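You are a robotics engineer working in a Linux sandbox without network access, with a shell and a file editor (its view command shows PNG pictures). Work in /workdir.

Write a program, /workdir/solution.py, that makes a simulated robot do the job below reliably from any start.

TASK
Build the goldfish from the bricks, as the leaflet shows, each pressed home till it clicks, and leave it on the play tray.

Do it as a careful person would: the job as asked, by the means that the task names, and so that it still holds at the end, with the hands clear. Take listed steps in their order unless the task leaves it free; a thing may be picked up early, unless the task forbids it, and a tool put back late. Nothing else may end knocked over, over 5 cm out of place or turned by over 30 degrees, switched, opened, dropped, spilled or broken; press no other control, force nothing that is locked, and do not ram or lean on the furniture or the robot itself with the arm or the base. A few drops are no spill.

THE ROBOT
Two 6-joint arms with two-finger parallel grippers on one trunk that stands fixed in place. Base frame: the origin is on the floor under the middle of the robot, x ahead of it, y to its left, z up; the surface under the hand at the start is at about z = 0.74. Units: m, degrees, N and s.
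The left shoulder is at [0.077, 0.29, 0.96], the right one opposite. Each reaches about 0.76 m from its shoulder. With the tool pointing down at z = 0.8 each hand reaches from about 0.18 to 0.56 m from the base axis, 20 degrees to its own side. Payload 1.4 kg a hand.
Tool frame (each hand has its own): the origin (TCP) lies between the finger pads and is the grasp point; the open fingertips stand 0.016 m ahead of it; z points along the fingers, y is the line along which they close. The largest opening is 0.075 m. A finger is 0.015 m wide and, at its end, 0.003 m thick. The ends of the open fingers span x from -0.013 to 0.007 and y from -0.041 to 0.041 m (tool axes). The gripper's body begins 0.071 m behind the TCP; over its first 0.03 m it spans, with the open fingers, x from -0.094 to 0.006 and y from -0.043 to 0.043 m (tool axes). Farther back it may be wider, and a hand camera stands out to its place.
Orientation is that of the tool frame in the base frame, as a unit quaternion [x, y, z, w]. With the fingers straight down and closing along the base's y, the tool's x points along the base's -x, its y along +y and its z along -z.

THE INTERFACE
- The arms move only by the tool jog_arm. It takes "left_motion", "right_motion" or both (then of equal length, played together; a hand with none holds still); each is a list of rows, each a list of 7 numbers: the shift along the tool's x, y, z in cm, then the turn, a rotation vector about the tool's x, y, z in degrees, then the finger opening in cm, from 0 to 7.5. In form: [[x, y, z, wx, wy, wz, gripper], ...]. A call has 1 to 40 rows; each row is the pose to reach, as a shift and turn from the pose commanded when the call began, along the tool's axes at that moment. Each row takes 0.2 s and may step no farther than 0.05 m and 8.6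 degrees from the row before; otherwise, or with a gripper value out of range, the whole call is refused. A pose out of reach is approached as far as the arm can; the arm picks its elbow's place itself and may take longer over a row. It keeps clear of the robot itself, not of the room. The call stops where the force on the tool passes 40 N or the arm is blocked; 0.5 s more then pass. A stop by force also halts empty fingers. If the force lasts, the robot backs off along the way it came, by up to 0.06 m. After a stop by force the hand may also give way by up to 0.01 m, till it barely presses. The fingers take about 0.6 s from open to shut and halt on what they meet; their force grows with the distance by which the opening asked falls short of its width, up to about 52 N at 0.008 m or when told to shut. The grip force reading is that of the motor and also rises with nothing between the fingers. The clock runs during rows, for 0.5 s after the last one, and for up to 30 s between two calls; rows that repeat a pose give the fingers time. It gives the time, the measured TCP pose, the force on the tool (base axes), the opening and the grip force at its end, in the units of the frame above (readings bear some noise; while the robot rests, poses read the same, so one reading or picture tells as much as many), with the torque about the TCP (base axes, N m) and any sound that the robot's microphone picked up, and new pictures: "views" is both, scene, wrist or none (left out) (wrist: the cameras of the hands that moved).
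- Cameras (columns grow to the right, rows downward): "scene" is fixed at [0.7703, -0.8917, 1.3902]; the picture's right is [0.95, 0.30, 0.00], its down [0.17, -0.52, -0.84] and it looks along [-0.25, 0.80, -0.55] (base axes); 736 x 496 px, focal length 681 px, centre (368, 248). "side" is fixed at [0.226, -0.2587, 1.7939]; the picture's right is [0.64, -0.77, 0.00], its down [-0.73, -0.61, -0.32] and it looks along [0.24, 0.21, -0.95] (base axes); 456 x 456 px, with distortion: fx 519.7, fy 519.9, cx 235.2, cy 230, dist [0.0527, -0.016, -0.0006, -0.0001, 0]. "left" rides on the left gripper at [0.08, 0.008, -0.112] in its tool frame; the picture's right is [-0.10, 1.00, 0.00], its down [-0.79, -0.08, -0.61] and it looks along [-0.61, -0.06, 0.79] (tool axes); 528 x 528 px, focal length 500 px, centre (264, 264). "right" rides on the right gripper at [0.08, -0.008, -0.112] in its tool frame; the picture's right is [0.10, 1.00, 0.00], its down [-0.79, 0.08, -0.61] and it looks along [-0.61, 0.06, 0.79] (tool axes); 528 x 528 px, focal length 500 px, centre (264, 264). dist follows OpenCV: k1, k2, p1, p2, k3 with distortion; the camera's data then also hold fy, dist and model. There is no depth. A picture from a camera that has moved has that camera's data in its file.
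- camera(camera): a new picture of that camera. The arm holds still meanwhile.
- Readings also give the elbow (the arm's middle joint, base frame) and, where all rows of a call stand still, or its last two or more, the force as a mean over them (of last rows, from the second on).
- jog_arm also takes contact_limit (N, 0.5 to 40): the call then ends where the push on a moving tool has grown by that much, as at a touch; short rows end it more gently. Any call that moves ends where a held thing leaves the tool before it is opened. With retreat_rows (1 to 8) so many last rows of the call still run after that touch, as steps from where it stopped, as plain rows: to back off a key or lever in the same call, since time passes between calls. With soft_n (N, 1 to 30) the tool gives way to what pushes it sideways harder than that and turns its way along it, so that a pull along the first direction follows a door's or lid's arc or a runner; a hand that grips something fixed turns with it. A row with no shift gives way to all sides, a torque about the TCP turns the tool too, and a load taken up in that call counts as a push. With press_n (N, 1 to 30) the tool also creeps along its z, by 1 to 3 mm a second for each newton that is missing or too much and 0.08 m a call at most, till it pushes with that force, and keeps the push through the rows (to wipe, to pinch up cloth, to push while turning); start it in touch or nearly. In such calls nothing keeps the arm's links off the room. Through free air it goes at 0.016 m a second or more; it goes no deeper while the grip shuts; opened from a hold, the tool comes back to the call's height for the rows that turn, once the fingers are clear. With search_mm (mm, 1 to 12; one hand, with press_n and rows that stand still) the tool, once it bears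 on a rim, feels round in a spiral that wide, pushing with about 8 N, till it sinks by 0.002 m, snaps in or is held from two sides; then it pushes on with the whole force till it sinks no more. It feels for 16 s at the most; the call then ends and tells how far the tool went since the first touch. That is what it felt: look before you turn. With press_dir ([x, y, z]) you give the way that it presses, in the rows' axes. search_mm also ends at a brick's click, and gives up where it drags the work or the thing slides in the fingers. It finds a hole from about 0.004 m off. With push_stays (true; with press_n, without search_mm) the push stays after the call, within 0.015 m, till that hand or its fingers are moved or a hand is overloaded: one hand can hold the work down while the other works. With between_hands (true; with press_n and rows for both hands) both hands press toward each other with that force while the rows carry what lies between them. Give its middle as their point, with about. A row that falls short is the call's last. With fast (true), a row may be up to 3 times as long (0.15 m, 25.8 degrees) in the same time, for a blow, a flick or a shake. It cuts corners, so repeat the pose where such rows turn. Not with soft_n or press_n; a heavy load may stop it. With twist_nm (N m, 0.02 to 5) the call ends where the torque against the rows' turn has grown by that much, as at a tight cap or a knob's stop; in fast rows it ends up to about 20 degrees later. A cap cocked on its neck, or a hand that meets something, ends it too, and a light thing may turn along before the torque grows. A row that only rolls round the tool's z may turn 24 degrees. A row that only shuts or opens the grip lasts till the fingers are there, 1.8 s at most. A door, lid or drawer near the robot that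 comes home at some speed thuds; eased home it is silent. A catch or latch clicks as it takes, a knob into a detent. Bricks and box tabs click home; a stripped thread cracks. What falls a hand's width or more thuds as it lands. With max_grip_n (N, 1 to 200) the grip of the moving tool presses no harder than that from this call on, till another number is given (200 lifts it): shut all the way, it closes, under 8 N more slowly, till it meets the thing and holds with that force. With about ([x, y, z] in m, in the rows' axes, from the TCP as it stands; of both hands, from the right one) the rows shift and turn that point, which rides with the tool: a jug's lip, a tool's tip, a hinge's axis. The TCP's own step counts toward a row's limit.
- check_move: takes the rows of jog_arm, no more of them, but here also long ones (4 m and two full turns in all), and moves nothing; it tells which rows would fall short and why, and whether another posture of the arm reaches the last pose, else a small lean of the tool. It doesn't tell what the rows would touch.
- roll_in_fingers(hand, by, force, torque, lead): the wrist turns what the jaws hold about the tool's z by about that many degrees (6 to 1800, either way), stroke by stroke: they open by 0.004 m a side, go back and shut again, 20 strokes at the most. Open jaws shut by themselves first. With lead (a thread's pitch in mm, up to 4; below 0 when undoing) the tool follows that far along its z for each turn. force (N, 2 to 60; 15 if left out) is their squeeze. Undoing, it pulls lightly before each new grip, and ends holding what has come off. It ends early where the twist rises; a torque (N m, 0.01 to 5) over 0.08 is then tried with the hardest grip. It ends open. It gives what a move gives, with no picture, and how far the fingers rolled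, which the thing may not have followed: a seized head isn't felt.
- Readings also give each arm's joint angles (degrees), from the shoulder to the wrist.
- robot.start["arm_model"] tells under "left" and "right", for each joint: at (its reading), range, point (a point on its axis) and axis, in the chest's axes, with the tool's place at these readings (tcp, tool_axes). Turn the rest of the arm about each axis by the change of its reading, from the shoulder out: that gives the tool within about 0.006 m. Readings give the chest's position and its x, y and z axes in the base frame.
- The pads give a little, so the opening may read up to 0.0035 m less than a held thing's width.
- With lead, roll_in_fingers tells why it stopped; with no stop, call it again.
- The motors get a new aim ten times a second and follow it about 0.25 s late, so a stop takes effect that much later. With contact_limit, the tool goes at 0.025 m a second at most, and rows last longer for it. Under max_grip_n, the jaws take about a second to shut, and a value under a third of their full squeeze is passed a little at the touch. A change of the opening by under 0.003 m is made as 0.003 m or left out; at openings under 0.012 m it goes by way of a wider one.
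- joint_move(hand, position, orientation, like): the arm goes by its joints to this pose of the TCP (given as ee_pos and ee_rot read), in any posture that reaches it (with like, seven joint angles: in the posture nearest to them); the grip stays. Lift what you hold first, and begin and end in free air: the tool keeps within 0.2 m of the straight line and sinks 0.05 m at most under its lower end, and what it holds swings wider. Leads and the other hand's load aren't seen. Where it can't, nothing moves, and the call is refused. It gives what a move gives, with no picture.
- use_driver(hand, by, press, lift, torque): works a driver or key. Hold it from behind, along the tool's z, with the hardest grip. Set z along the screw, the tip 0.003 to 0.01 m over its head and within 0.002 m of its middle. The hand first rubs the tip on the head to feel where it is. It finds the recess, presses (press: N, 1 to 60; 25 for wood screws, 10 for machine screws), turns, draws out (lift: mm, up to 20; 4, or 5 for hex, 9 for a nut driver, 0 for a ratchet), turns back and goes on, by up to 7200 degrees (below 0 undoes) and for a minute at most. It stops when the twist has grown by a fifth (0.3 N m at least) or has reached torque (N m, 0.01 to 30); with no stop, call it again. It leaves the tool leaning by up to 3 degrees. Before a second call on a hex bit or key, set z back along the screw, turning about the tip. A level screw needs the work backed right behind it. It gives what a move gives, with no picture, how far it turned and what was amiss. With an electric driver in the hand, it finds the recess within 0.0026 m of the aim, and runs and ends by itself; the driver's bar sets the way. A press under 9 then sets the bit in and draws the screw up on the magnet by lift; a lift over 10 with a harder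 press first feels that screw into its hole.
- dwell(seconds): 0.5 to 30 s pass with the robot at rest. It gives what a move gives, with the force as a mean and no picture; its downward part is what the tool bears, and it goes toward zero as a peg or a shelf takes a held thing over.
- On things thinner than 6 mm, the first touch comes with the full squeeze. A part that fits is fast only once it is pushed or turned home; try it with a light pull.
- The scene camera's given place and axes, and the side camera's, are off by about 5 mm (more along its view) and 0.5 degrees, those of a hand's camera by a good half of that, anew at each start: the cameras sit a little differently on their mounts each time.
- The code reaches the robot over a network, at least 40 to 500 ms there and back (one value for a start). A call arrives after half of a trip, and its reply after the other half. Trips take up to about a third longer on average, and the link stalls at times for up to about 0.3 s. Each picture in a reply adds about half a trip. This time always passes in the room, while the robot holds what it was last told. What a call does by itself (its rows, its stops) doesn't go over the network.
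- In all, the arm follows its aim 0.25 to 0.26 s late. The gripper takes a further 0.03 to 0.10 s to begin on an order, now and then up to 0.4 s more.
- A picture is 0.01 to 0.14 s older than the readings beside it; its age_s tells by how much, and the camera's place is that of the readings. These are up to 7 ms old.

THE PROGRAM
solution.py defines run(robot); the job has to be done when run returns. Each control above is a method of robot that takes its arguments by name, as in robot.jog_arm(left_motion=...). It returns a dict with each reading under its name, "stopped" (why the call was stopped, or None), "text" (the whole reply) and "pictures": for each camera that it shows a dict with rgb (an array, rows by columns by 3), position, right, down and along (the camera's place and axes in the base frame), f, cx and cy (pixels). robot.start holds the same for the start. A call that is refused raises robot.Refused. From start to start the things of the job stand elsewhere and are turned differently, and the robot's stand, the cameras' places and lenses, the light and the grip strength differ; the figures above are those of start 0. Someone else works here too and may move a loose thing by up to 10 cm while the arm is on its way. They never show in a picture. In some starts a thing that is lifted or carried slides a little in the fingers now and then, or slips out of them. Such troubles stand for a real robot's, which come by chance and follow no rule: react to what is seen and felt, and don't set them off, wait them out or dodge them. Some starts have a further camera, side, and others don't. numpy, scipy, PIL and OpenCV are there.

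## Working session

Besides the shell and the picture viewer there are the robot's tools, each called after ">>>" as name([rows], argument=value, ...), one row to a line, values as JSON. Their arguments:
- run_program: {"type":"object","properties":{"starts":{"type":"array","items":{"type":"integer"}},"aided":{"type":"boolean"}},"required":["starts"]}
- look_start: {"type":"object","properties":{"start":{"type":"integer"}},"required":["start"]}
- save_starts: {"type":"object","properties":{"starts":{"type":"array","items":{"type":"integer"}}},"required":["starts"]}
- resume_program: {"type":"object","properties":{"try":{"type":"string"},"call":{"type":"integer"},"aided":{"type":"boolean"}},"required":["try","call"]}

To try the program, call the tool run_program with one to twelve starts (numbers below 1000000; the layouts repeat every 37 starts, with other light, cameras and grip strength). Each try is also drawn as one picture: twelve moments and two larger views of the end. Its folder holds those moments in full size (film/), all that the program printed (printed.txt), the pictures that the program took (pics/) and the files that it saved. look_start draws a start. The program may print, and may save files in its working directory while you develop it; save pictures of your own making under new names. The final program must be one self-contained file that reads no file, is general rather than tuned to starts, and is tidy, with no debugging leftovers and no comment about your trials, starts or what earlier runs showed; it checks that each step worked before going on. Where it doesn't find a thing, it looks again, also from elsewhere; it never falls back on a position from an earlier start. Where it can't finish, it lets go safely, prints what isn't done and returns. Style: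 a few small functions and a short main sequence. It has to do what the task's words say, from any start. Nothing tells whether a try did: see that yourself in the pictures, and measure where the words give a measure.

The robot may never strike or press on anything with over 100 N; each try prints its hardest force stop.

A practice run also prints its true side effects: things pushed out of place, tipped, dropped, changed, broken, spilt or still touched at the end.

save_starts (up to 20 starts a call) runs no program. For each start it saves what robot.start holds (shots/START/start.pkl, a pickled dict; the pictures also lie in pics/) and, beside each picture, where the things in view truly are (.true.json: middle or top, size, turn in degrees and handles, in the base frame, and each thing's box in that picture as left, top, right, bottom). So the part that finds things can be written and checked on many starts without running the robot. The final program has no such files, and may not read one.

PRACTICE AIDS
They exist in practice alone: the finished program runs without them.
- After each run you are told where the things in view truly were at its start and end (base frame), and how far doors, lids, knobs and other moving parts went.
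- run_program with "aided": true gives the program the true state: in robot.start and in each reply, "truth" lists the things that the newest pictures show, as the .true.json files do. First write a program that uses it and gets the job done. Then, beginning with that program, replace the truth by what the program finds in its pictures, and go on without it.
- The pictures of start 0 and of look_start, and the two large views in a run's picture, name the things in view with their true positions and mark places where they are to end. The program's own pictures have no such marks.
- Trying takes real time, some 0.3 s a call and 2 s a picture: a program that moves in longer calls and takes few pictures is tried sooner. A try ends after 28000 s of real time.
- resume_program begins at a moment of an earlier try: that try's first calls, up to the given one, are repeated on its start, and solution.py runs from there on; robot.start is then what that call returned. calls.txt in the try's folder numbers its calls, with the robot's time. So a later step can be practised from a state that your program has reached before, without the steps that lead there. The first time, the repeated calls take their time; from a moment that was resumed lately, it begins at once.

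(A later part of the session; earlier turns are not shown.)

```bash
cd /workdir && cat src/d_plan.py src/e_scene.py src/f_job.py
```

```text
# ---------------------------------------------------------------- planning grips

TILTS = (-12, -5, 2, 9, 16, 23, 30, 36, 42)
STEEPEST_FIT = 25


@cache
def hand_points(shut, wide, grow):
    """Points on the gripper's body, its camera and its fingers as they open from `shut` to `wide`."""
    points = []
    for z in np.r_[16:-14:-3, -14:-60:-7] / 1000:
        flare = np.interp(-z, [-0.016, 0.056], [-0.0066, -0.067])
        thick = np.interp(-z, [-0.016, 0.0114, 0.03, 0.056], [0.0026, 0.0075, 0.0147, 0.03])
        points += [(x, side * y, z) for x in np.linspace(flare - grow, 0.006 + grow, 5)
                   for y in np.linspace(shut / 2 - 0.001, wide / 2 + thick + grow, 3) for side in (1, -1)]
    body = np.mgrid[-0.1:0.014:7j, -0.06:0.06:7j, -0.1:-0.058:2j]
    camera = np.mgrid[0.066:0.112:4j, -0.028:0.028:4j, -0.144:-0.1:4j]
    wrist = np.mgrid[-0.12:0.03:2j, -0.075:0.075:2j, -0.18:0:1j]
    return np.vstack([points, *(grid.reshape(3, -1).T for grid in (body, camera, wrist))])


def clear_of(parts, points, grow=0.0):
    return not any(shape.touches(apply(inv(pose), points), grow) for shape, pose in parts)


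class Grip:
    """A way to hold something: the tool's pose in the thing's axes, and how awkward that is."""

    def __init__(self, yaw, tilt, tip, width, cost, play=0.007):
        self.tilt, self.width, self.wide = tilt, width, min(width + 2 * play, WIDEST)
        self.tip = np.array(tip) + 0.006 * abs(np.sin(np.radians(tilt))) * UP
        self.pose = frame(pointing(yaw, tilt), self.tip) @ flat(0, 0, -FINGERTIP)
        self.cost = cost + ((tilt - 6) / 20) ** 2


@cache
def grips(shape):
    """The ways to take an upright brick by its sides; an eye may be taken by its stud, too."""
    found = []
    for yaw in range(0, 360, 30 if shape.form == 'round' else 90):
        length, width = 2 * shape.extent[:2][::-1 if yaw % 180 else 1]
        by_lip = shape.form == 'slope' and yaw % 180
        heights = {0.0012: 0} if shape.height == PLATE or by_lip else {0.007: 0, 0.011: 0.3}
        for tilt, height, shift in product(TILTS, heights, (0, -0.008, 0.008) if length > 0.04 else (0,)):
            tip = turn('z', yaw) @ (shift, 0, height)
            found.append(Grip(yaw, tilt, tip, width, heights[height] + 0.4 * (width > 0.04) + 2 * bool(by_lip)))
        if shape is EYE:
            found += [Grip(yaw, tilt, (0, 0, shape.height + 0.0002), 2 * STUD_RADIUS, 1 + abs(tilt) / 10, 0.005)
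                      for tilt in TILTS if abs(tilt) < 20]
    return found


class Step:
    """One brick of the leaflet: the studs that take it, the way off its neighbours and the grips that fit there."""

    def __init__(self, number):
        self.shape, self.place = LEAFLET[number]
        self.near = near = [(shape, inv(self.place) @ place) for shape, place in alone(BASE) + LEAFLET[:number]]
        studs = np.vstack([apply(place, np.insert(shape.studs, 2, shape.height, 1)) for shape, place in near])
        self.studs = studs[(np.abs(studs) < (*self.shape.extent[:2], 0.001)).all(1)]
        flanks = self.shape.edges[:, :3] * (1, 1, 0) + PLATE / 2 * UP
        ways = np.array([(1, 0, 0), (-1, 0, 0), (0, 1, 0), (0, -1, 0)])
        level = [(shape, place) for shape, place in near if abs(place[2, 3]) < 0.001]
        self.away = -sum(way * (not clear_of(level, flanks + 0.002 * way)) for way in ways)
        self.grips = [grip for grip in grips(self.shape)
                      if grip.tilt < STEEPEST_FIT and self.suits(grip.pose, grip.width, 0.001)]
        self.tools = np.array([grip.pose for grip in self.grips])
        self.costs = np.array([grip.cost + 60 * norm(grip.tip[:2] - self.studs.mean(0)[:2]) for grip in self.grips])

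    def suits(self, tool, width, grow=0.0):
        """Whether the hand, at this pose in the brick's axes, keeps off what is built already."""
        return clear_of(self.near, apply(tool, hand_points(width, width + 0.004, grow)))


def strain(hand, tools):
    """How awkward it is for an arm to work at each tool pose and a little above it; infinite if it can't."""
    spare = np.minimum(leeway(hand, tools), leeway(hand, raised(tools, 0.025)) + 0.3)
    return np.interp(spare, [0.45, 1, 1.6], [7, 1, 0], left=np.inf)


def cheapest(costs):
    """The indices of the finite costs, the lowest first."""
    order = np.argsort(costs, axis=None)[:np.isfinite(costs).sum()]
    return zip(*np.unravel_index(order, np.shape(costs)))


def direct_costs(step, pose, base):
    """By hand, spin and grip: the cost of taking a brick from `pose` to its seat without changing the grip."""
    sources = spins(step.shape, pose)[:, None] @ step.tools
    return np.array([strain(hand, sources) + strain(hand, base @ step.place @ step.tools) + step.costs
                     for hand in HANDS])


def direct_route(scene, step, brick, pose):
    """Hand, grip and source pose for fitting the brick in one go if it lay at `pose`, or None."""
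    for hand, spin, number in cheapest(direct_costs(step, pose, scene.base)):
        grip, source = step.grips[number], spins(step.shape, pose)[spin]
        if scene.room_for(grip, source, brick) and scene.room_for(grip, scene.base @ step.place, brick, model=False):
            return HANDS[hand], grip, source
    return None


def ferry_route(scene, brick, options, target):
    """Hand, grip and source pose for moving a loose brick to the target, or None."""
    tools, costs = np.array([grip.pose for grip in options]), np.array([grip.cost for grip in options])
    sources = spins(brick.shape, brick.pose)
    costs = [strain(hand, sources[:, None] @ tools) + strain(hand, target @ tools) + costs for hand in HANDS]
    for hand, spin, number in cheapest(np.array(costs)):
        if scene.room_for(options[number], sources[spin], brick) and scene.room_for(options[number], target, brick):
            return HANDS[hand], options[number], sources[spin]
    return None


def detour(scene, step, brick):
    """A route to a free spot from which the brick can be fitted in one go, and the pose for it there."""
    stops = [flat(*spot, TRAY_TOP, yaw_of(scene.base) + yaw) for spot in scene.free_spots(brick)
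             for yaw in range(0, brick.shape.period, 30)]
    options = [grip for grip in grips(brick.shape) if norm(grip.tip[:2]) < 0.001 and grip.tip[2] < 0.016]
    tools, costs = np.array([grip.pose for grip in options]), np.array([grip.cost for grip in options])
    fetch = [strain(hand, spins(brick.shape, brick.pose)[:, None] @ tools).min(0) + costs for hand in HANDS]
    totals = [min((cost + strain(hand, stop @ tools)).min() for hand, cost in zip(HANDS, fetch))
              + direct_costs(step, stop, scene.base).min() + norm(stop[:2, 3] - brick.pose[:2, 3]) for stop in stops]
    for number, in cheapest(np.array(totals)):
        route = ferry_route(scene, brick, options, stops[number])
        if route and direct_route(scene, step, brick, stops[number]):
            return route, stops[number]
    raise Trouble(f"the {brick.shape.name} can't be brought to its seat")


@cache
def plate_grips():
    """The ways to take the base plate by a short run of its studs."""
    found = []
    for yaw, tilt, (x, y) in product(range(0, 360, 90), TILTS[1:7], BASE.studs):
        if (np.abs((x, y)) + np.abs(turn('z', yaw)[:2, 1]) * PITCH < BASE.extent[:2]).all():
            tip = np.array([x, y, PLATE + 0.0004]) + turn('z', yaw) @ (0.004 * np.clip(tilt / 20, -1, 1), 0, 0)
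            found.append(Grip(yaw, tilt, tip, 2 * (PITCH + STUD_RADIUS), 15 * np.hypot(x, y) + abs(tilt) / 15, 0.002))
    return found


def plate_route(scene, target):
    """Hand and grip for sliding the base plate to the target, or None."""
    tools, costs = np.array([grip.pose for grip in plate_grips()]), np.array([grip.cost for grip in plate_grips()])
    bricks = [(shape, pose) for shape, pose in scene.things() if shape is not BASE]
    for hand, number in cheapest(np.array([strain(hand, scene.base @ tools) + strain(hand, target @ tools) + costs
                                           for hand in HANDS])):
        grip = plate_grips()[number]
        if clear_of(bricks, apply(scene.base @ grip.pose, hand_points(grip.width, grip.wide, 0.004))) \
                and scene.room_for(grip, target, model=False):
            return HANDS[hand], grip
    return None


def workload(scene, steps):
    """A function that tells how much work the steps would be with the base plate at a given pose."""
    lying = [[brick.pose for brick in scene.loose if brick.shape is step.shape] for step in steps]
    fetch = [[np.min([strain(hand, spins(step.shape, pose)[:, None] @ step.tools).min(0) for pose in poses]
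                     + [np.full(len(step.grips), 2.5)], axis=0) + step.costs for step, poses in zip(steps, lying)]
             for hand in HANDS]
    tools = np.vstack([step.place @ step.tools for step in steps])
    firsts = np.cumsum([0] + [len(step.grips) for step in steps[:-1]])

    def work(base):
        costs = np.minimum(*(np.hstack(cost) + strain(hand, base @ tools) for hand, cost in zip(HANDS, fetch)))
        return np.minimum.reduceat(costs, firsts).clip(None, 40).sum()
    return work


# ---------------------------------------------------------------- what is where

EASEL_LEAN, RIM_HEIGHT = np.tan(np.radians(27)), 0.006


class Scene:
    """The tray, the base plate with what is built on it, and the loose bricks."""

    def __init__(self, tray, base):
        self.tray, self.base, self.built, self.loose, self.merit = tray, base, alone(BASE), [], 0.6

    def place_model(self, pose):
        """Notes the base plate's pose; a bare plate keeps the end that was meant for the head."""
        poses = spins(BASE, on_table(pose))[:2 if len(self.built) == 1 else 1]
        self.base = max(poses, key=lambda pose: pose[:3, 0] @ self.base[:3, 0])

    def merge(self, seen, wanted):
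        """Keeps, of the known and the newly seen bricks, the surest ones that the wanted shapes allow."""
        bricks, self.loose = sorted(self.loose + seen, key=lambda brick: -brick.score), []
        for brick in bricks:
            middle = apply(brick.pose, brick.shape.middle * (1, 1, 0.5))
            if sum(known.shape is brick.shape for known in self.loose) < wanted.count(brick.shape) \
                    and clear_of(self.things(), middle[None], 0.006):
                self.loose.append(brick)

    def within_reach(self, point):
        along, beyond, _ = apply(inv(self.tray), point)
        return abs(along) < TRAY_HALF[0] + 0.12 and -TRAY_HALF[1] - 0.15 < beyond < TRAY_HALF[1] + 0.01

    def things(self, without=None, model=True):
        return [(brick.shape, brick.pose) for brick in self.loose if brick is not without] \
            + [(shape, self.base @ place) for shape, place in self.built if model]

    def clear(self, points, without=None, model=True, grow=0.0):
        """Whether the points keep off the table, the bricks and the leaflet that leans behind the tray."""
        _, beyond, height = apply(inv(self.tray), points).T
        return height.min() > -0.006 and (beyond - height * EASEL_LEAN).max() < TRAY_HALF[1] + 0.012 \
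            and clear_of(self.things(without, model), points, grow)

    def room_for(self, grip, pose, without=None, model=True):
        return self.clear(apply(pose @ grip.pose, hand_points(grip.width, grip.wide, 0.002)), without, model)

    def on_tray(self, points, margin):
        return (np.abs(apply(inv(self.tray), points)[:, :2]) < TRAY_HALF - margin).all()

    def free_spots(self, brick):
        """Places on the tray where the brick could lie, turned any way."""
        radius = norm(brick.shape.extent[:2])
        ends = TRAY_HALF - radius - 0.022
        spots = apply(self.tray, np.mgrid[-1:1:25j, -1:1:9j, 0:1].reshape(3, -1).T * (*ends, 0))
        disc = np.vstack([circle(0, 0, 0.003, share * radius + 0.008, 16)[:, :3] for share in (0, 0.5, 1)])
        return [spot[:2] for spot in spots if clear_of(self.things(brick), spot + disc, 0.003)]

    def plate_places(self):
        """Poses to which the base plate can slide straight over the tray."""
        rim = BASE.edges[BASE.edges[:, 2] == 0][::4, :3] + 0.003 * UP
        for along, across, yaw in product(np.arange(-6, 7) * 0.02, np.arange(-12, 13) * 0.012, range(-30, 31, 10)):
            shift = self.tray[:3, :2] @ (along, across)
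            way = [flat(*self.base[:3, 3] + share * shift, yaw_of(self.base) + share * yaw) for share in (1, 0.75, 0.5)]
            if self.on_tray(apply(way[0], BASE.corners), 0.018) \
                    and clear_of(self.things(model=False), np.vstack([apply(pose, rim) for pose in way]), 0.016):
                yield way[0]


# ---------------------------------------------------------------- moving about and looking around

SURE = 0.42


class Job:
    """The robot's two arms, of which one works at a time, and what they know of the table."""

    def __init__(self, robot):
        self.robot, self.arms = robot, {hand: Arm(robot, hand) for hand in HANDS}
        self.steps = [Step(number) for number in range(len(LEAFLET))]
        self.scene, self.arm, self.looks = None, None, 0

    def left_to_do(self):
        return self.steps[len(self.scene.built) - 1 if self.scene else 0:]

    def use(self, hand):
        if self.arm not in (None, self.arms[hand]):
            travel(self.scene, self.arm, resting(self.arm.hand), look=False)
        self.arm = self.arms[hand]
        return self.arm

    def overview(self):
        return View(self.robot.camera(camera='scene')['pictures']['scene'])


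def resting(hand):
    bearing = 50 if hand == 'left' else -50
    return frame(pointing(bearing, 0), ROOT[hand] + turn('z', bearing) @ (0.23, 0, 0))


def travel(scene, arm, goal, opening=None, look=True):
    """Takes the hand up, across and down to the goal, no higher than what stands in the way demands."""
    start, points = arm.tool(), hand_points(0.0, WIDEST, 0.0)
    if arm.load:
        points = np.vstack([points, apply(arm.load.pose, arm.load.shape.edges[::3, :3])])
    for level in np.arange(min(start[2, 3], goal[2, 3]), 1.0, 0.012).tolist() + [1.0]:
        way = [arm.joints_for(raised(pose, max(level - pose[2, 3], 0))) for pose in (start, goal)]
        if all(scene.clear(apply(arm.tool(joints), points), grow=0.011) for joints in between(arm.hand, *way, 0.014)):
            break
    path = [joints for joints, pose in zip(way, (start, goal)) if level > pose[2, 3] + 0.002]
    arm.glide(path + [arm.joints_for(goal)], opening, look)
    if np.abs(arm.command - arm.joints()).max() > 4:
        arm.reset()
        raise Trouble(f"the {arm.hand} arm didn't get where it was sent")


def overlook(job, spot, hands=HANDS, distance=0.33, swing=0.0):
    """A hand camera's view down on a spot of the table."""
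    options = []
    for hand, aside, tilt in product(hands, (-30, 0, 30), TILTS):
        mount, offset = job.arms[hand].mount, spot - ROOT[hand]
        axes = pointing(np.degrees(np.arctan2(offset[1], offset[0])) + swing + aside, tilt)
        pose = frame(axes, spot - axes @ apply(mount, distance * np.array([0, -0.2, 0.98])))
        cost = abs(aside) / 60 + abs(tilt + 8) / 20 + 20 * max(0.6 - leeway(hand, pose), 0) \
            + 0.8 * (job.arms[hand] is not job.arm) + 8 * max(abs(offset[1]) - 0.35, 0)
        options.append((cost, hand, pose))
    _, hand, pose = min(options, key=lambda option: option[0])
    travel(job.scene, job.use(hand), pose, None if job.arms[hand].load else WIDEST)
    return job.arm.view()


def locate_model(job, hand):
    """Finds the base plate with this hand's camera, helped by the fixed one, and levels the arm on it."""
    scene, arm = job.scene, job.arms[hand]
    for attempt, swing in enumerate((0, 0, 35, -35, 0)):
        if attempt:
            view = job.overview()
            pose, merit = find_model(view, scene.tray, scene.built)
            scene.place_model(view.grounded(pose) if merit > 0.25 else scene.base)
        view = overlook(job, scene.base[:3, 3], [hand], 0.27 + 0.03 * attempt, swing)
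        pose, merit = find_model(view, scene.tray, scene.built)
        if merit > SURE:
            known = yaw_of(pose) + wrap(yaw_of(scene.base) - yaw_of(pose), 180)
            unmoved = not arm.levelled and abs(known - yaw_of(pose)) < 7
            scene.place_model(arm.level(pose, known if unmoved else None))
            arm.levelled = True
            return view
    raise Trouble("the base plate isn't to be seen")


def note_bricks(job, view):
    """Adds the loose bricks that a picture shows to what is known."""
    scene, wanted = job.scene, [step.shape for step in job.left_to_do()]
    masks = colour_masks(view, scene.tray)
    for shape, place in scene.built[1:]:
        masks[shape.colour] &= 1 - silhouette(view, apply(scene.base @ place, shape.edges[:, :3]), 10)
    seen = [brick for colour, mask in masks.items()
            for brick in detect(view, mask, [shape for shape in dict.fromkeys(wanted) if shape.colour == colour])]
    scene.merge([brick for brick in seen if scene.within_reach(brick.pose[:3, 3])], wanted)


def survey(job, near=None):
    """Looks over the tray, from elsewhere each round, until all bricks that are still to be fitted are found."""
    scene = job.scene
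    for across in (-0.02, 0.04, -0.12, 0.0):
        swing, job.looks = (0, 25, -25, 50, -50)[job.looks % 5], job.looks + 1
        spots = list(apply(scene.tray, np.array([(along, across, 0) for along in (-0.24, -0.13, 0, 0.13, 0.24)])))
        spots.sort(key=lambda spot: norm(spot - (ROOT[job.arm.hand] if near is None else near)))
        for spot in spots:
            note_bricks(job, overlook(job, spot, swing=swing))
            sure = sum(brick.score > 0.66 or spot is spots[-1] for brick in scene.loose)
            if sure == len(job.left_to_do()):
                return


def prepare(job):
    """Finds the cameras' places on the hands, the tray and the base plate, and levels both arms."""
    for arm in job.arms.values():
        first = calibrate(View(job.robot.start['pictures'][arm.hand]), arm.reading(), arm.width())
        arm.reset()
        arm.glide([arm.joints_for(resting(arm.hand))], WIDEST, look=True)
        second = calibrate(View(arm.reply['pictures'][arm.hand]), arm.reading(), arm.width())
        arm.mount = max(first, second, key=merit_of)[0]
    for _ in range(4):
        view = job.overview()
        tray, clear = find_tray(view)
        base, merit = find_model(view, tray, alone(BASE))
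        if clear > 0.35 and merit > 0.2:
            break
    else:
        raise Trouble("the tray with the base plate isn't to be seen")
    base = view.grounded(base)
    job.scene = Scene(tray, base)
    for hand in HANDS:
        locate_model(job, hand)
    shift = (job.scene.base - base)[:3, 3] * (1, 1, 0)
    job.scene.tray = frame(pos=shift * (norm(shift) < 0.03)) @ tray
```

```bash
cd /workdir && cat src/g_handle.py src/h_seat.py src/z_main.py dev/tap.py dev/trace.py dev/common.py
```

```text
# ---------------------------------------------------------------- taking and putting down

def see_brick(scene, view, shape, pose, wide):
    """Where a loose brick lies that is expected near a pose."""
    search = dict(reach=55, yaws=(-8, -4, 0, 4, 8), depths=(0.96, 1, 1.04)) if wide else dict(reach=20)
    pose, merit = fit(view, alone(shape), pose, [0.01, 0.01, 0.005, 0.03, 0.03, 0.15], **search)
    inside = (silhouette(view, apply(pose, shape.corners)) & view.free) > 0
    share = colour_masks(view, scene.tray)[shape.colour][inside].sum() / max(inside.sum(), 1)
    if merit < 0.36 or share < (0.15 if shape.colour in PATCHY else 0.6):
        raise Missing(f"the {shape.name} isn't where it was")
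    return pose


def see_load(arm, view):
    """Measures how the held brick sits in the fingers; it may have slid or turned there."""
    load = arm.load
    if arm.width() < 0.004:
        raise Trouble(f"the {load.shape.name} slipped out of the fingers")
    pose, merit = fit(view, alone(load.shape), arm.tool() @ load.pose, HELD, reach=12)
    if merit < 0.85 * load.score:
        guesses = [arm.tool() @ frame(turn('y', angle)) @ load.pose for angle in range(-24, 25, 8)]
        pose, merit = max([(pose, merit)] + [fit(view, alone(load.shape), guess, LOOSE, reach=35, depths=(0.96, 1, 1.04))
                                             for guess in guesses], key=merit_of)
    if merit < 0.3:
        raise Trouble(f"the {load.shape.name} isn't seen in the fingers")
    load.pose, load.score = inv(arm.tool()) @ pose, merit
    return pose


def see_model(scene, view, others=(), wide=False):
    pose, merit = fit_model(view, scene.built, scene.base, others, wide)
    if merit < 0.85 * scene.merit and not wide:
        pose, merit = fit_model(view, scene.built, scene.base, others, True)
    if merit < 0.36:
        raise Trouble("the base plate isn't where it was")
    scene.base, scene.merit = pose, merit
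    return pose


def straddle(scene, arm, grip, pose, see, good):
    """Brings the open fingers round a thing, again if they don't stand well; returns its pose."""
    travel(scene, arm, raised(pose @ grip.pose, 0.04), grip.wide)
    pose, bias = see(arm.view(), pose, True), np.zeros(3)
    for attempt in range(6):
        goal = frame(pos=bias) @ squared(pose) @ grip.pose
        arm.move(*[raised(arm.tool(), 0.025)] * (attempt > 0), raised(goal, 0.022), goal, look=True)
        pose = see(arm.view(), pose, False)
        miss = (pose @ grip.pose - arm.tool())[:3, 3]
        slack = 0.0015 + 0.0004 * attempt
        if norm(miss[:2]) < 2 * slack and -slack < miss[2] < 0.004 and (good(inv(pose) @ arm.tool()) or attempt > 3):
            return pose
        bias = np.clip(bias + 0.6 * miss, -0.004, 0.004)
    raise Trouble("the fingers didn't get round the brick")


def take(job, brick, route, good=lambda tool: True):
    """Picks a loose brick up. `good` tells whether a tool pose, in the brick's axes, will do."""
    scene, (hand, grip, source) = job.scene, route
    arm = job.use(hand)
    try:
        brick.pose = straddle(scene, arm, grip, source,
                              lambda view, pose, wide: see_brick(scene, view, brick.shape, pose, wide), good)
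    finally:
        scene.loose.remove(brick)
    arm.grip(0)
    if not -0.004 < arm.width() - grip.width < 0.002:
        raise Trouble(f"the {brick.shape.name} wasn't gripped squarely")
    arm.load = Brick(brick.shape, inv(arm.tool()) @ brick.pose, 0.55)
    arm.glide([arm.joints_for(raised(arm.tool(), 0.03))], look=True)
    see_load(arm, arm.view())
    return arm


def let_go(scene, arm):
    """Opens the fingers as far as there is room and lifts the hand clear."""
    width, tool = arm.width(), arm.tool()
    near = [(shape, pose) for shape, pose in scene.things() if shape is not BASE]
    room = [gap for gap in (0.014, 0.009)
            if clear_of(near, apply(tool, hand_points(width + 0.005, width + gap, 0.0)))]
    arm.load = None
    arm.grip(width + max(room + [0.005]))
    arm.move(raised(arm.tool(), 0.035), look=True)


def put_down(scene, arm, pose):
    """Sets the held brick down on the tray at this pose."""
    shape = arm.load.shape
    travel(scene, arm, raised(pose @ inv(arm.load.pose), 0.03))
    see_load(arm, arm.view())
    arm.move(raised(pose @ inv(arm.load.pose), -0.004))
    brick = Brick(shape, arm.tool() @ arm.load.pose)
    let_go(scene, arm)
    brick.pose = on_table(see_brick(scene, arm.view(), shape, brick.pose, False))
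    scene.loose.append(brick)
    return brick


def shift_plate(job):
    """Slides the base plate over the tray if the arms can work on it much better elsewhere."""
    scene, work = job.scene, workload(job.scene, job.left_to_do())
    turns = 2 if len(scene.built) == 1 else 1
    scene.base = min(spins(BASE, scene.base)[:turns], key=work)
    now = work(scene.base)
    places = sorted(((min(map(work, spins(BASE, pose)[:turns])) + 60 * norm((pose - scene.base)[:2, 3]), pose)
                     for pose in scene.plate_places()), key=lambda place: place[0])
    for cost, target in places[:30]:
        route = cost < now - 4 and plate_route(scene, target)
        if route:
            break
    else:
        return
    arm = job.use(route[0])
    straddle(scene, arm, route[1], scene.base, lambda view, _, wide: see_model(scene, view, wide=wide), lambda _: True)
    arm.grip(0)
    held = inv(arm.tool()) @ scene.base
    way = [flat(*(scene.base + share * (target - scene.base))[:3, 3],
                yaw_of(scene.base) + share * wrap(yaw_of(target) - yaw_of(scene.base))) for share in (0, 0.5, 1)]
    arm.move(*[raised(pose, 0.004) @ inv(held) for pose in way], raised(target, -0.003) @ inv(held))
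    scene.base = arm.tool() @ held
    arm.grip(arm.width() + 0.005)
    arm.move(raised(arm.tool(), 0.035), look=True)
    see_model(scene, arm.view(), wide=True)
    scene.base = min(spins(BASE, scene.base)[:turns], key=work)


# ---------------------------------------------------------------- seating a brick

class Seating:
    """Brings the held brick onto its studs.

    The arm is exact only across its own plane. So the brick is lined up that way in the air, set on the studs
    a little short of its seat, and drawn along the plane until it sinks in.
    """

    def __init__(self, scene, arm, step):
        self.scene, self.arm, self.step = scene, arm, step
        self.centre, self.depth, self.aim = step.studs.mean(0), 0.0006, 0.0
        self.span = norm(step.studs - self.centre, axis=1).max()
        self.over = step.shape.height * bool(step.away.any()) + 0.018
        travel(scene, arm, self.tool_at(self.over * UP))
        self.look(wide=True)
        self.away = (scene.base @ step.place)[:3, :3] @ step.away
        self.side = 1 if arm.axes()[0] @ self.away > 0 else -1

    def tool_at(self, shift):
        return frame(pos=shift) @ self.scene.base @ self.step.place @ inv(self.arm.load.pose)

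    def look(self, wide=False):
        """Measures the brick against its seat: outward, across, up, the turn, and the gap at its lowest stud."""
        view = self.arm.view()
        brick = see_load(self.arm, view)
        seat = see_model(self.scene, view, [(self.step.shape, brick)], wide) @ self.step.place
        self.ray = (brick - view.pose)[:3, 3] / norm((brick - view.pose)[:3, 3])
        brick = frame(pos=self.depth * self.ray) @ brick
        self.point, self.lean = apply(brick, self.centre), lean_of(inv(seat) @ brick)
        self.out, self.across, self.up = self.arm.axes() @ (self.point - apply(seat, self.centre)) - (0, self.aim, 0)
        self.turned = yaw_of(inv(seat) @ brick)
        self.gap = apply(inv(seat) @ brick, self.step.studs)[:, 2].min()

    def come_near(self):
        shift = 0.003 * self.away + 0.002 * self.side * self.arm.axes()[0]
        self.arm.move(self.tool_at(shift + (self.over - 0.004) * UP), self.tool_at(shift + 0.01 * UP), look=True)
        self.look()

    def line_up(self):
        """In the air, nudges shoulder and wrist joints, each only if what it mainly governs is off."""
        for count in range(9):
            errors = np.array([self.up - 0.009, self.out - 0.0025 * self.side, self.across, self.turned])
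            fine = 0.0002 + 0.00002 * count
            off = np.abs(errors) > (0.004, 0.0025 if self.step.away.any() else 0.006, fine,
                                    np.degrees(fine / (self.span + 1e-6)))
            off[0] &= errors[0] < 0
            if not off.any():
                return True
            rates, joints, turns = self.arm.rates(self.point), np.array([1, 3, 4, 5])[off], np.zeros(6)
            turns[joints] = np.linalg.solve(rates[np.ix_(np.array([2, 0, 1, 5])[off], joints)], -errors[off])
            sides = np.where(self.arm.axes() @ self.away @ rates[:3] > 0, 1, -1)
            sides[1] = -1
            self.arm.nudge(turns, sides)
            self.look()
        return False

    def draw_in(self):
        """Sets the brick on the studs and draws it over its seat; tells whether it seems to have sunk in."""
        self.arm.bear(self.point, (0.0018 * self.side - self.out, STUD_HEIGHT - 0.001 - self.up), (0, -3.5))
        self.look()
        way, pull, passes = -self.side, 0.9, 0
        for _ in range(8):
            rest = self.gap - STUD_HEIGHT
            if abs(self.out) > 0.0011 and abs(rest) < 0.0012:
                # Resting on the studs, its height is known, which tells how far off it truly is from the camera.
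                self.depth -= rest / self.ray[2]
                self.look()
            elif np.hypot(self.out, self.across) < 0.0011 and rest < -0.0004:
                return True
            passes, way = passes + (way * self.out > 0.0007), -way if way * self.out > 0.0007 else way
            if abs(self.across) > 0.0006 or rest > 0.0022 or passes > 2:
                return False
            before = self.out
            self.arm.bear(self.point, (0.0003 * way - self.out, 0), (way * pull, -4))
            self.look()
            pull += 0.45 * (abs(self.out - before) < max(0.0004, abs(before) / 2))
        return abs(self.out) < 0.0008

    def press_home(self):
        self.arm.sounds = ''
        least = 9 + 2.2 * len(self.step.studs)
        for force in (least, min(1.4 * least, 32), min(1.9 * least, 34)):
            self.arm.press(self.tool_at(0 * UP), self.point, force)
            self.look()
            if 'click' in self.arm.sounds and self.up < 0.0012:
                return True
            if self.gap > STUD_HEIGHT - 0.0003:
                return False
        return self.up < 0.0006

    def finish(self):
        for self.aim in (0, 0, 0.0004, -0.0004, 0, 0.0008, -0.0008):
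            self.come_near()
            home = self.line_up() and self.draw_in() and self.press_home()
            self.arm.relax()
            if home:
                return
            self.arm.move(raised(self.arm.tool(), self.over - self.up), look=True)
            self.look()
        raise Trouble(f"the {self.step.shape.name} didn't go onto its studs")


# ---------------------------------------------------------------- the job

def fetch(job, step):
    """Picks up the step's brick with a grip that suits its seat, moving it elsewhere first if need be."""
    scene = job.scene
    bricks = [brick for brick in scene.loose if brick.shape is step.shape]
    if not bricks:
        raise Missing(f"no loose {step.shape.name} is to be seen")
    brick = min(bricks, key=lambda brick: direct_costs(step, brick.pose, scene.base).min())
    for _ in range(3):
        route = direct_route(scene, step, brick, brick.pose)
        if route:
            return take(job, brick, route, lambda tool: step.suits(tool, route[1].width))
        route, stop = detour(scene, step, brick)
        brick = put_down(scene, take(job, brick, route), stop)
    raise Trouble(f"the {step.shape.name} can't be brought to its seat")


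def add_brick(job, step):
    scene = job.scene
    arm = fetch(job, step)
    Seating(scene, arm, step).finish()
    scene.built.append((step.shape, step.place))
    let_go(scene, arm)
    see_model(scene, arm.view())


def run(robot):
    job = Job(robot)
    prepare(job)
    survey(job)
    shift_plate(job)
    for step in job.steps:
        add_brick(job, step)
    travel(job.scene, job.arm, resting(job.arm.hand), look=False)


import pickle, time, traceback
class Tap:
    """dev only: records every call"""
    def __init__(s, robot):
        s._r, s.start, s.Refused, s.t0 = robot, robot.start, robot.Refused, time.time()
        s.log = [('start', {}, s.slim(robot.start), 0, 0)]; s.notes = []
    def slim(s, r):
        return {**r, 'pictures': {k: {a: b for a, b in p.items() if a != 'rgb'} for k, p in (r.get('pictures') or {}).items()}}
    def __getattr__(s, name):
        def call(**kw):
            t = time.time(); r = getattr(s._r, name)(**kw); s.log.append((name, kw, s.slim(r), t - s.t0, time.time() - t)); return r
        return call
    def note(s, *a): s.notes.append((len(s.log) - 1,) + a)
    def save(s):
        pickle.dump((s.log, s.notes), open('log.pkl', 'wb'))
        print('real time', round(time.time() - s.t0), 'in calls', round(sum(l[4] for l in s.log)), 'calls', len(s.log), 'pictures', sum(len(l[2]['pictures']) for l in s.log), 'clock', s.log[-1][2].get('clock'))
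np.set_printoptions(precision=2, suppress=True, linewidth=170)
def mm(T): 
    e = untwist(T); return np.r_[e[:3] * 1000, np.degrees(e[3:])]
def extra(r): return [l for l in r['text'].split('\n') if not l.startswith(('left_', 'right_', 'chest', 'clock', 'left joints', 'right joints'))], r['stopped']
import sys as _sys, copy as _copy
_G = globals(); _R = {}
def say(*a): print(len(_R['r'].log) - 1, *a, flush=True)
def _wrap(owner, name, after=None, before=None):
    f = owner[name] if isinstance(owner, dict) else getattr(owner, name)
    def g(*a, **k):
        if before: before(*a, **k)
        try: r = f(*a, **k)
        except Trouble as e:
            if not getattr(e, 'told', 0): e.told = 1; say('TROUBLE in', name, e)
            raise
        if after: after(r, *a, **k)
        return r
    if isinstance(owner, dict): owner[name] = g
    else: setattr(owner, name, g)
def xy(p): return None if p is None else np.r_[p[:3, 3] * 1000, yaw_of(p), lean_of(p)].round(1)
def _state(job):
    sc = job.scene; sh = [s for s, _ in LEAFLET]
    if sc is None: return None
    return dict(tray=sc.tray, base=sc.base, built=len(sc.built), loose=[(sh.index(b.shape), b.pose, b.score) for b in sc.loose], hand=job.arm and job.arm.hand,
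                arms={h: dict(error=a.error, mount=a.mount, command=a.command, opening=a.opening, levelled=a.levelled, load=a.load and (sh.index(a.load.shape), a.load.pose, a.load.score)) for h, a in job.arms.items()})
def _note(tag): _R['r'].note(tag, _state(_R['job']))
_wrap(Job, '__init__', lambda r, job, robot: _R.update(job=job))
_wrap(Arm, 'view', lambda r, a: _note('view'))
_wrap(Arm, 'play', lambda r, a, *x, **k: extra(a.reply)[0] and say('   ', extra(a.reply)[0]))
_wrap(Arm, 'level', lambda r, a, *x: say('level', a.hand, mm(frame(a.error))[3:], xy(r)))
_wrap(_G, 'fit', lambda r, *a, **k: _R.update(merit=round(r[1], 2)))
_wrap(_G, 'calibrate', lambda r, *a: say('mount', mm(r[0]), round(r[1], 2)))
_wrap(_G, 'find_tray', lambda r, *a: say('tray', xy(r[0]), round(r[1], 2)))
_wrap(_G, 'find_model', lambda r, *a: say('find_model', xy(r[0]), round(r[1], 2)))
_wrap(_G, 'note_bricks', lambda r, job, *a, **k: say('noted', job.arm.hand, len(job.scene.loose), 'of', len(job.left_to_do()), [(b.shape.name, round(float(b.score), 2)) for b in job.scene.loose if b.score < .68]))
_wrap(_G, 'see_brick', lambda r, sc, v, sh, pose, wide: say('  see', sh.name, mm(inv(pose) @ r), _R['merit']))
_wrap(_G, 'see_model'); _wrap(_G, 'see_load'); _wrap(_G, 'travel')
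_wrap(_G, 'straddle', lambda r, sc, a, grip, *x: say('  straddled', mm(inv(grip.pose) @ inv(r) @ a.tool())))
_wrap(_G, 'take', lambda a, job, b, route, *x: say('  held', mm(route[1].pose @ a.load.pose), round(a.load.score, 2), a.width()),
      lambda job, b, route, *x: say(' take', b.shape.name, route[0], 'yaw', round(yaw_of(route[1].pose @ flat(0, 0, 0, 90)) - 90), 'tilt', route[1].tilt, 'tip', route[1].tip * 1000, 'at', xy(route[2])))
_wrap(_G, 'put_down', None, lambda sc, a, pose, *x: say(' put_down', xy(pose)))
_wrap(_G, 'shift_plate', lambda r, job: say('plate', xy(job.scene.base)))
_wrap(_G, 'add_brick', lambda r, job, st: say('DONE', len(job.scene.built) - 1, 'merit', round(job.scene.merit, 2), 'clock', job.arm.reply['clock'], 'real', round(time.time() - _R['r'].t0)),
      lambda job, st: (_note('step'), say('STEP', len(job.scene.built), st.shape.name)))
def _look(r, s, *a, **k):
    say('   ', _sys._getframe(2).f_code.co_name[:7].ljust(7), np.array([s.out * 1e3, s.across * 1e3, s.up * 1e3, s.gap * 1e3, s.turned, s.lean]), 'd', round(s.depth * 1e3, 2), 'm', round(s.arm.load.score, 2), round(s.scene.merit, 2), 'F', (s.arm.reply.get(s.arm.hand + '_mean force') or s.arm.value('ft_force'))[2])
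_wrap(Seating, 'look', _look)
_wrap(Seating, 'come_near', None, lambda s: say('  attempt aim', s.aim * 1e3, 'away', s.arm.axes() @ s.away, 'side', s.side, 'q', s.arm.joints().round()))
_run = run
def run(robot):
    robot = _R['r'] = Tap(robot)
    try: _run(robot)
    except Exception: traceback.print_exc(file=_sys.stdout)
    finally: robot.save()
import sys; sys.path.insert(0,'/workdir/dev')
import pickle, json, glob, os, time, cv2, numpy as np
np.set_printoptions(precision=2, suppress=True, linewidth=190)
NAMES={'blue base plate':'blue 6x10 plate','light blue two-by-three brick':'light blue 2x3 brick','green round brick':'green 2x2 round brick','white two-by-four building plate':'white 2x4 plate','green round plate':'green 2x2 round plate','orange two-by-four brick':'orange 2x4 brick','orange two-by-three brick':'orange 2x3 brick','yellow two-by-four building plate':'yellow 2x4 plate','orange two-by-three building plate':'orange 2x3 plate','orange two-by-four building plate':'orange 2x4 plate','orange two-by-two brick':'orange 2x2 brick','orange two-by-two sloped brick':'orange 2x2 sloped brick','red two-by-two sloped brick':'red 2x2 sloped brick','white one-by-two brick':'white 1x2 brick','black round brick':'black 1x1 round brick'}
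def start(s): return pickle.load(open(f'/workdir/shots/{s}/start.pkl','rb'))
def truth(s):
    T={}
    for f in glob.glob(f'/workdir/shots/{s}/pics/*.true.json'):
        for t in json.load(open(f))['things']: T[NAMES.get(t['name'],t['name'])]=t
    return T
SHOTS=sorted(int(d) for d in os.listdir('/workdir/shots'))
def sheet(tiles,n,path='/workdir/dev/v.png'):
    tiles=list(tiles); tiles+=[tiles[0]*0]*(-len(tiles)%n)
    cv2.imwrite(path,np.vstack([np.hstack(tiles[i:i+n]) for i in range(0,len(tiles),n)])[...,::-1])
def load_run(d):
    """log, notes and a function that gives call i's picture of a camera"""
    d=glob.glob(f'/workdir/runs/{d}')[0]
    log,notes=pickle.load(open(d+'/log.pkl','rb')); index={}
    for f in sorted(glob.glob(d+'/pics/*.json')):
        j=json.load(open(f))
        if 'position' in j: index[(f.split('_')[-1][:-5],tuple(j['position']),j.get('age_s'))]=f[:-5]+'.png'
    def pic(i,c):
        p=dict(log[i][2]['pictures'][c]); p['rgb']=cv2.imread(index[(c,tuple(p['position']),p.get('age_s'))])[...,::-1]; return p
    return log,notes,pic
def replay(d,i):
    """view, scene and load (shape, world pose) as they were when call i's picture was first looked at"""
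    import solution as S
    log,notes,pic=load_run(d) if isinstance(d,str) else d
    st=[n for n in notes if n[0]==i and n[1]=='view'][0][2]; h=st['hand']; A=st['arms'][h]
    class R: start=log[i][2]
    a=S.Arm(R,h); a.error,a.mount=A['error'],A['mount']; a.reply={**log[i][2],'pictures':{h:pic(i,h)}}
    sc=S.Scene(st['tray'],st['base']); sc.built=S.alone(S.BASE)+S.LEAFLET[:st['built']-1]; sc.loose=[S.Brick(S.LEAFLET[k][0],p,s) for k,p,s in st['loose']]
    a.load=A['load'] and S.Brick(S.LEAFLET[A['load'][0]][0],*A['load'][1:])
    return a.view(),sc,a
def draw(v,items,box=None,k=2,gain=1):
    """items: (parts, pose, colour[, others])"""
    import solution as S
    x0,y0,x1,y1=box or (0,0,528,400)
    im=cv2.resize(np.uint8(255*(v.rgb[y0:y1,x0:x1]/255)**(1/gain)),None,fx=k,fy=k,interpolation=cv2.INTER_CUBIC)
    for parts,pose,col,*o in items:
        e=S.visible_edges(v,parts,pose,*o)
        for p in ((v.show(S.apply(pose,e[:,:3]))-(x0,y0)+.5)*k-.5).round().astype(int):
            if 0<=p[0]<im.shape[1] and 0<=p[1]<im.shape[0]: im[p[1],p[0]]=col
    return im
```

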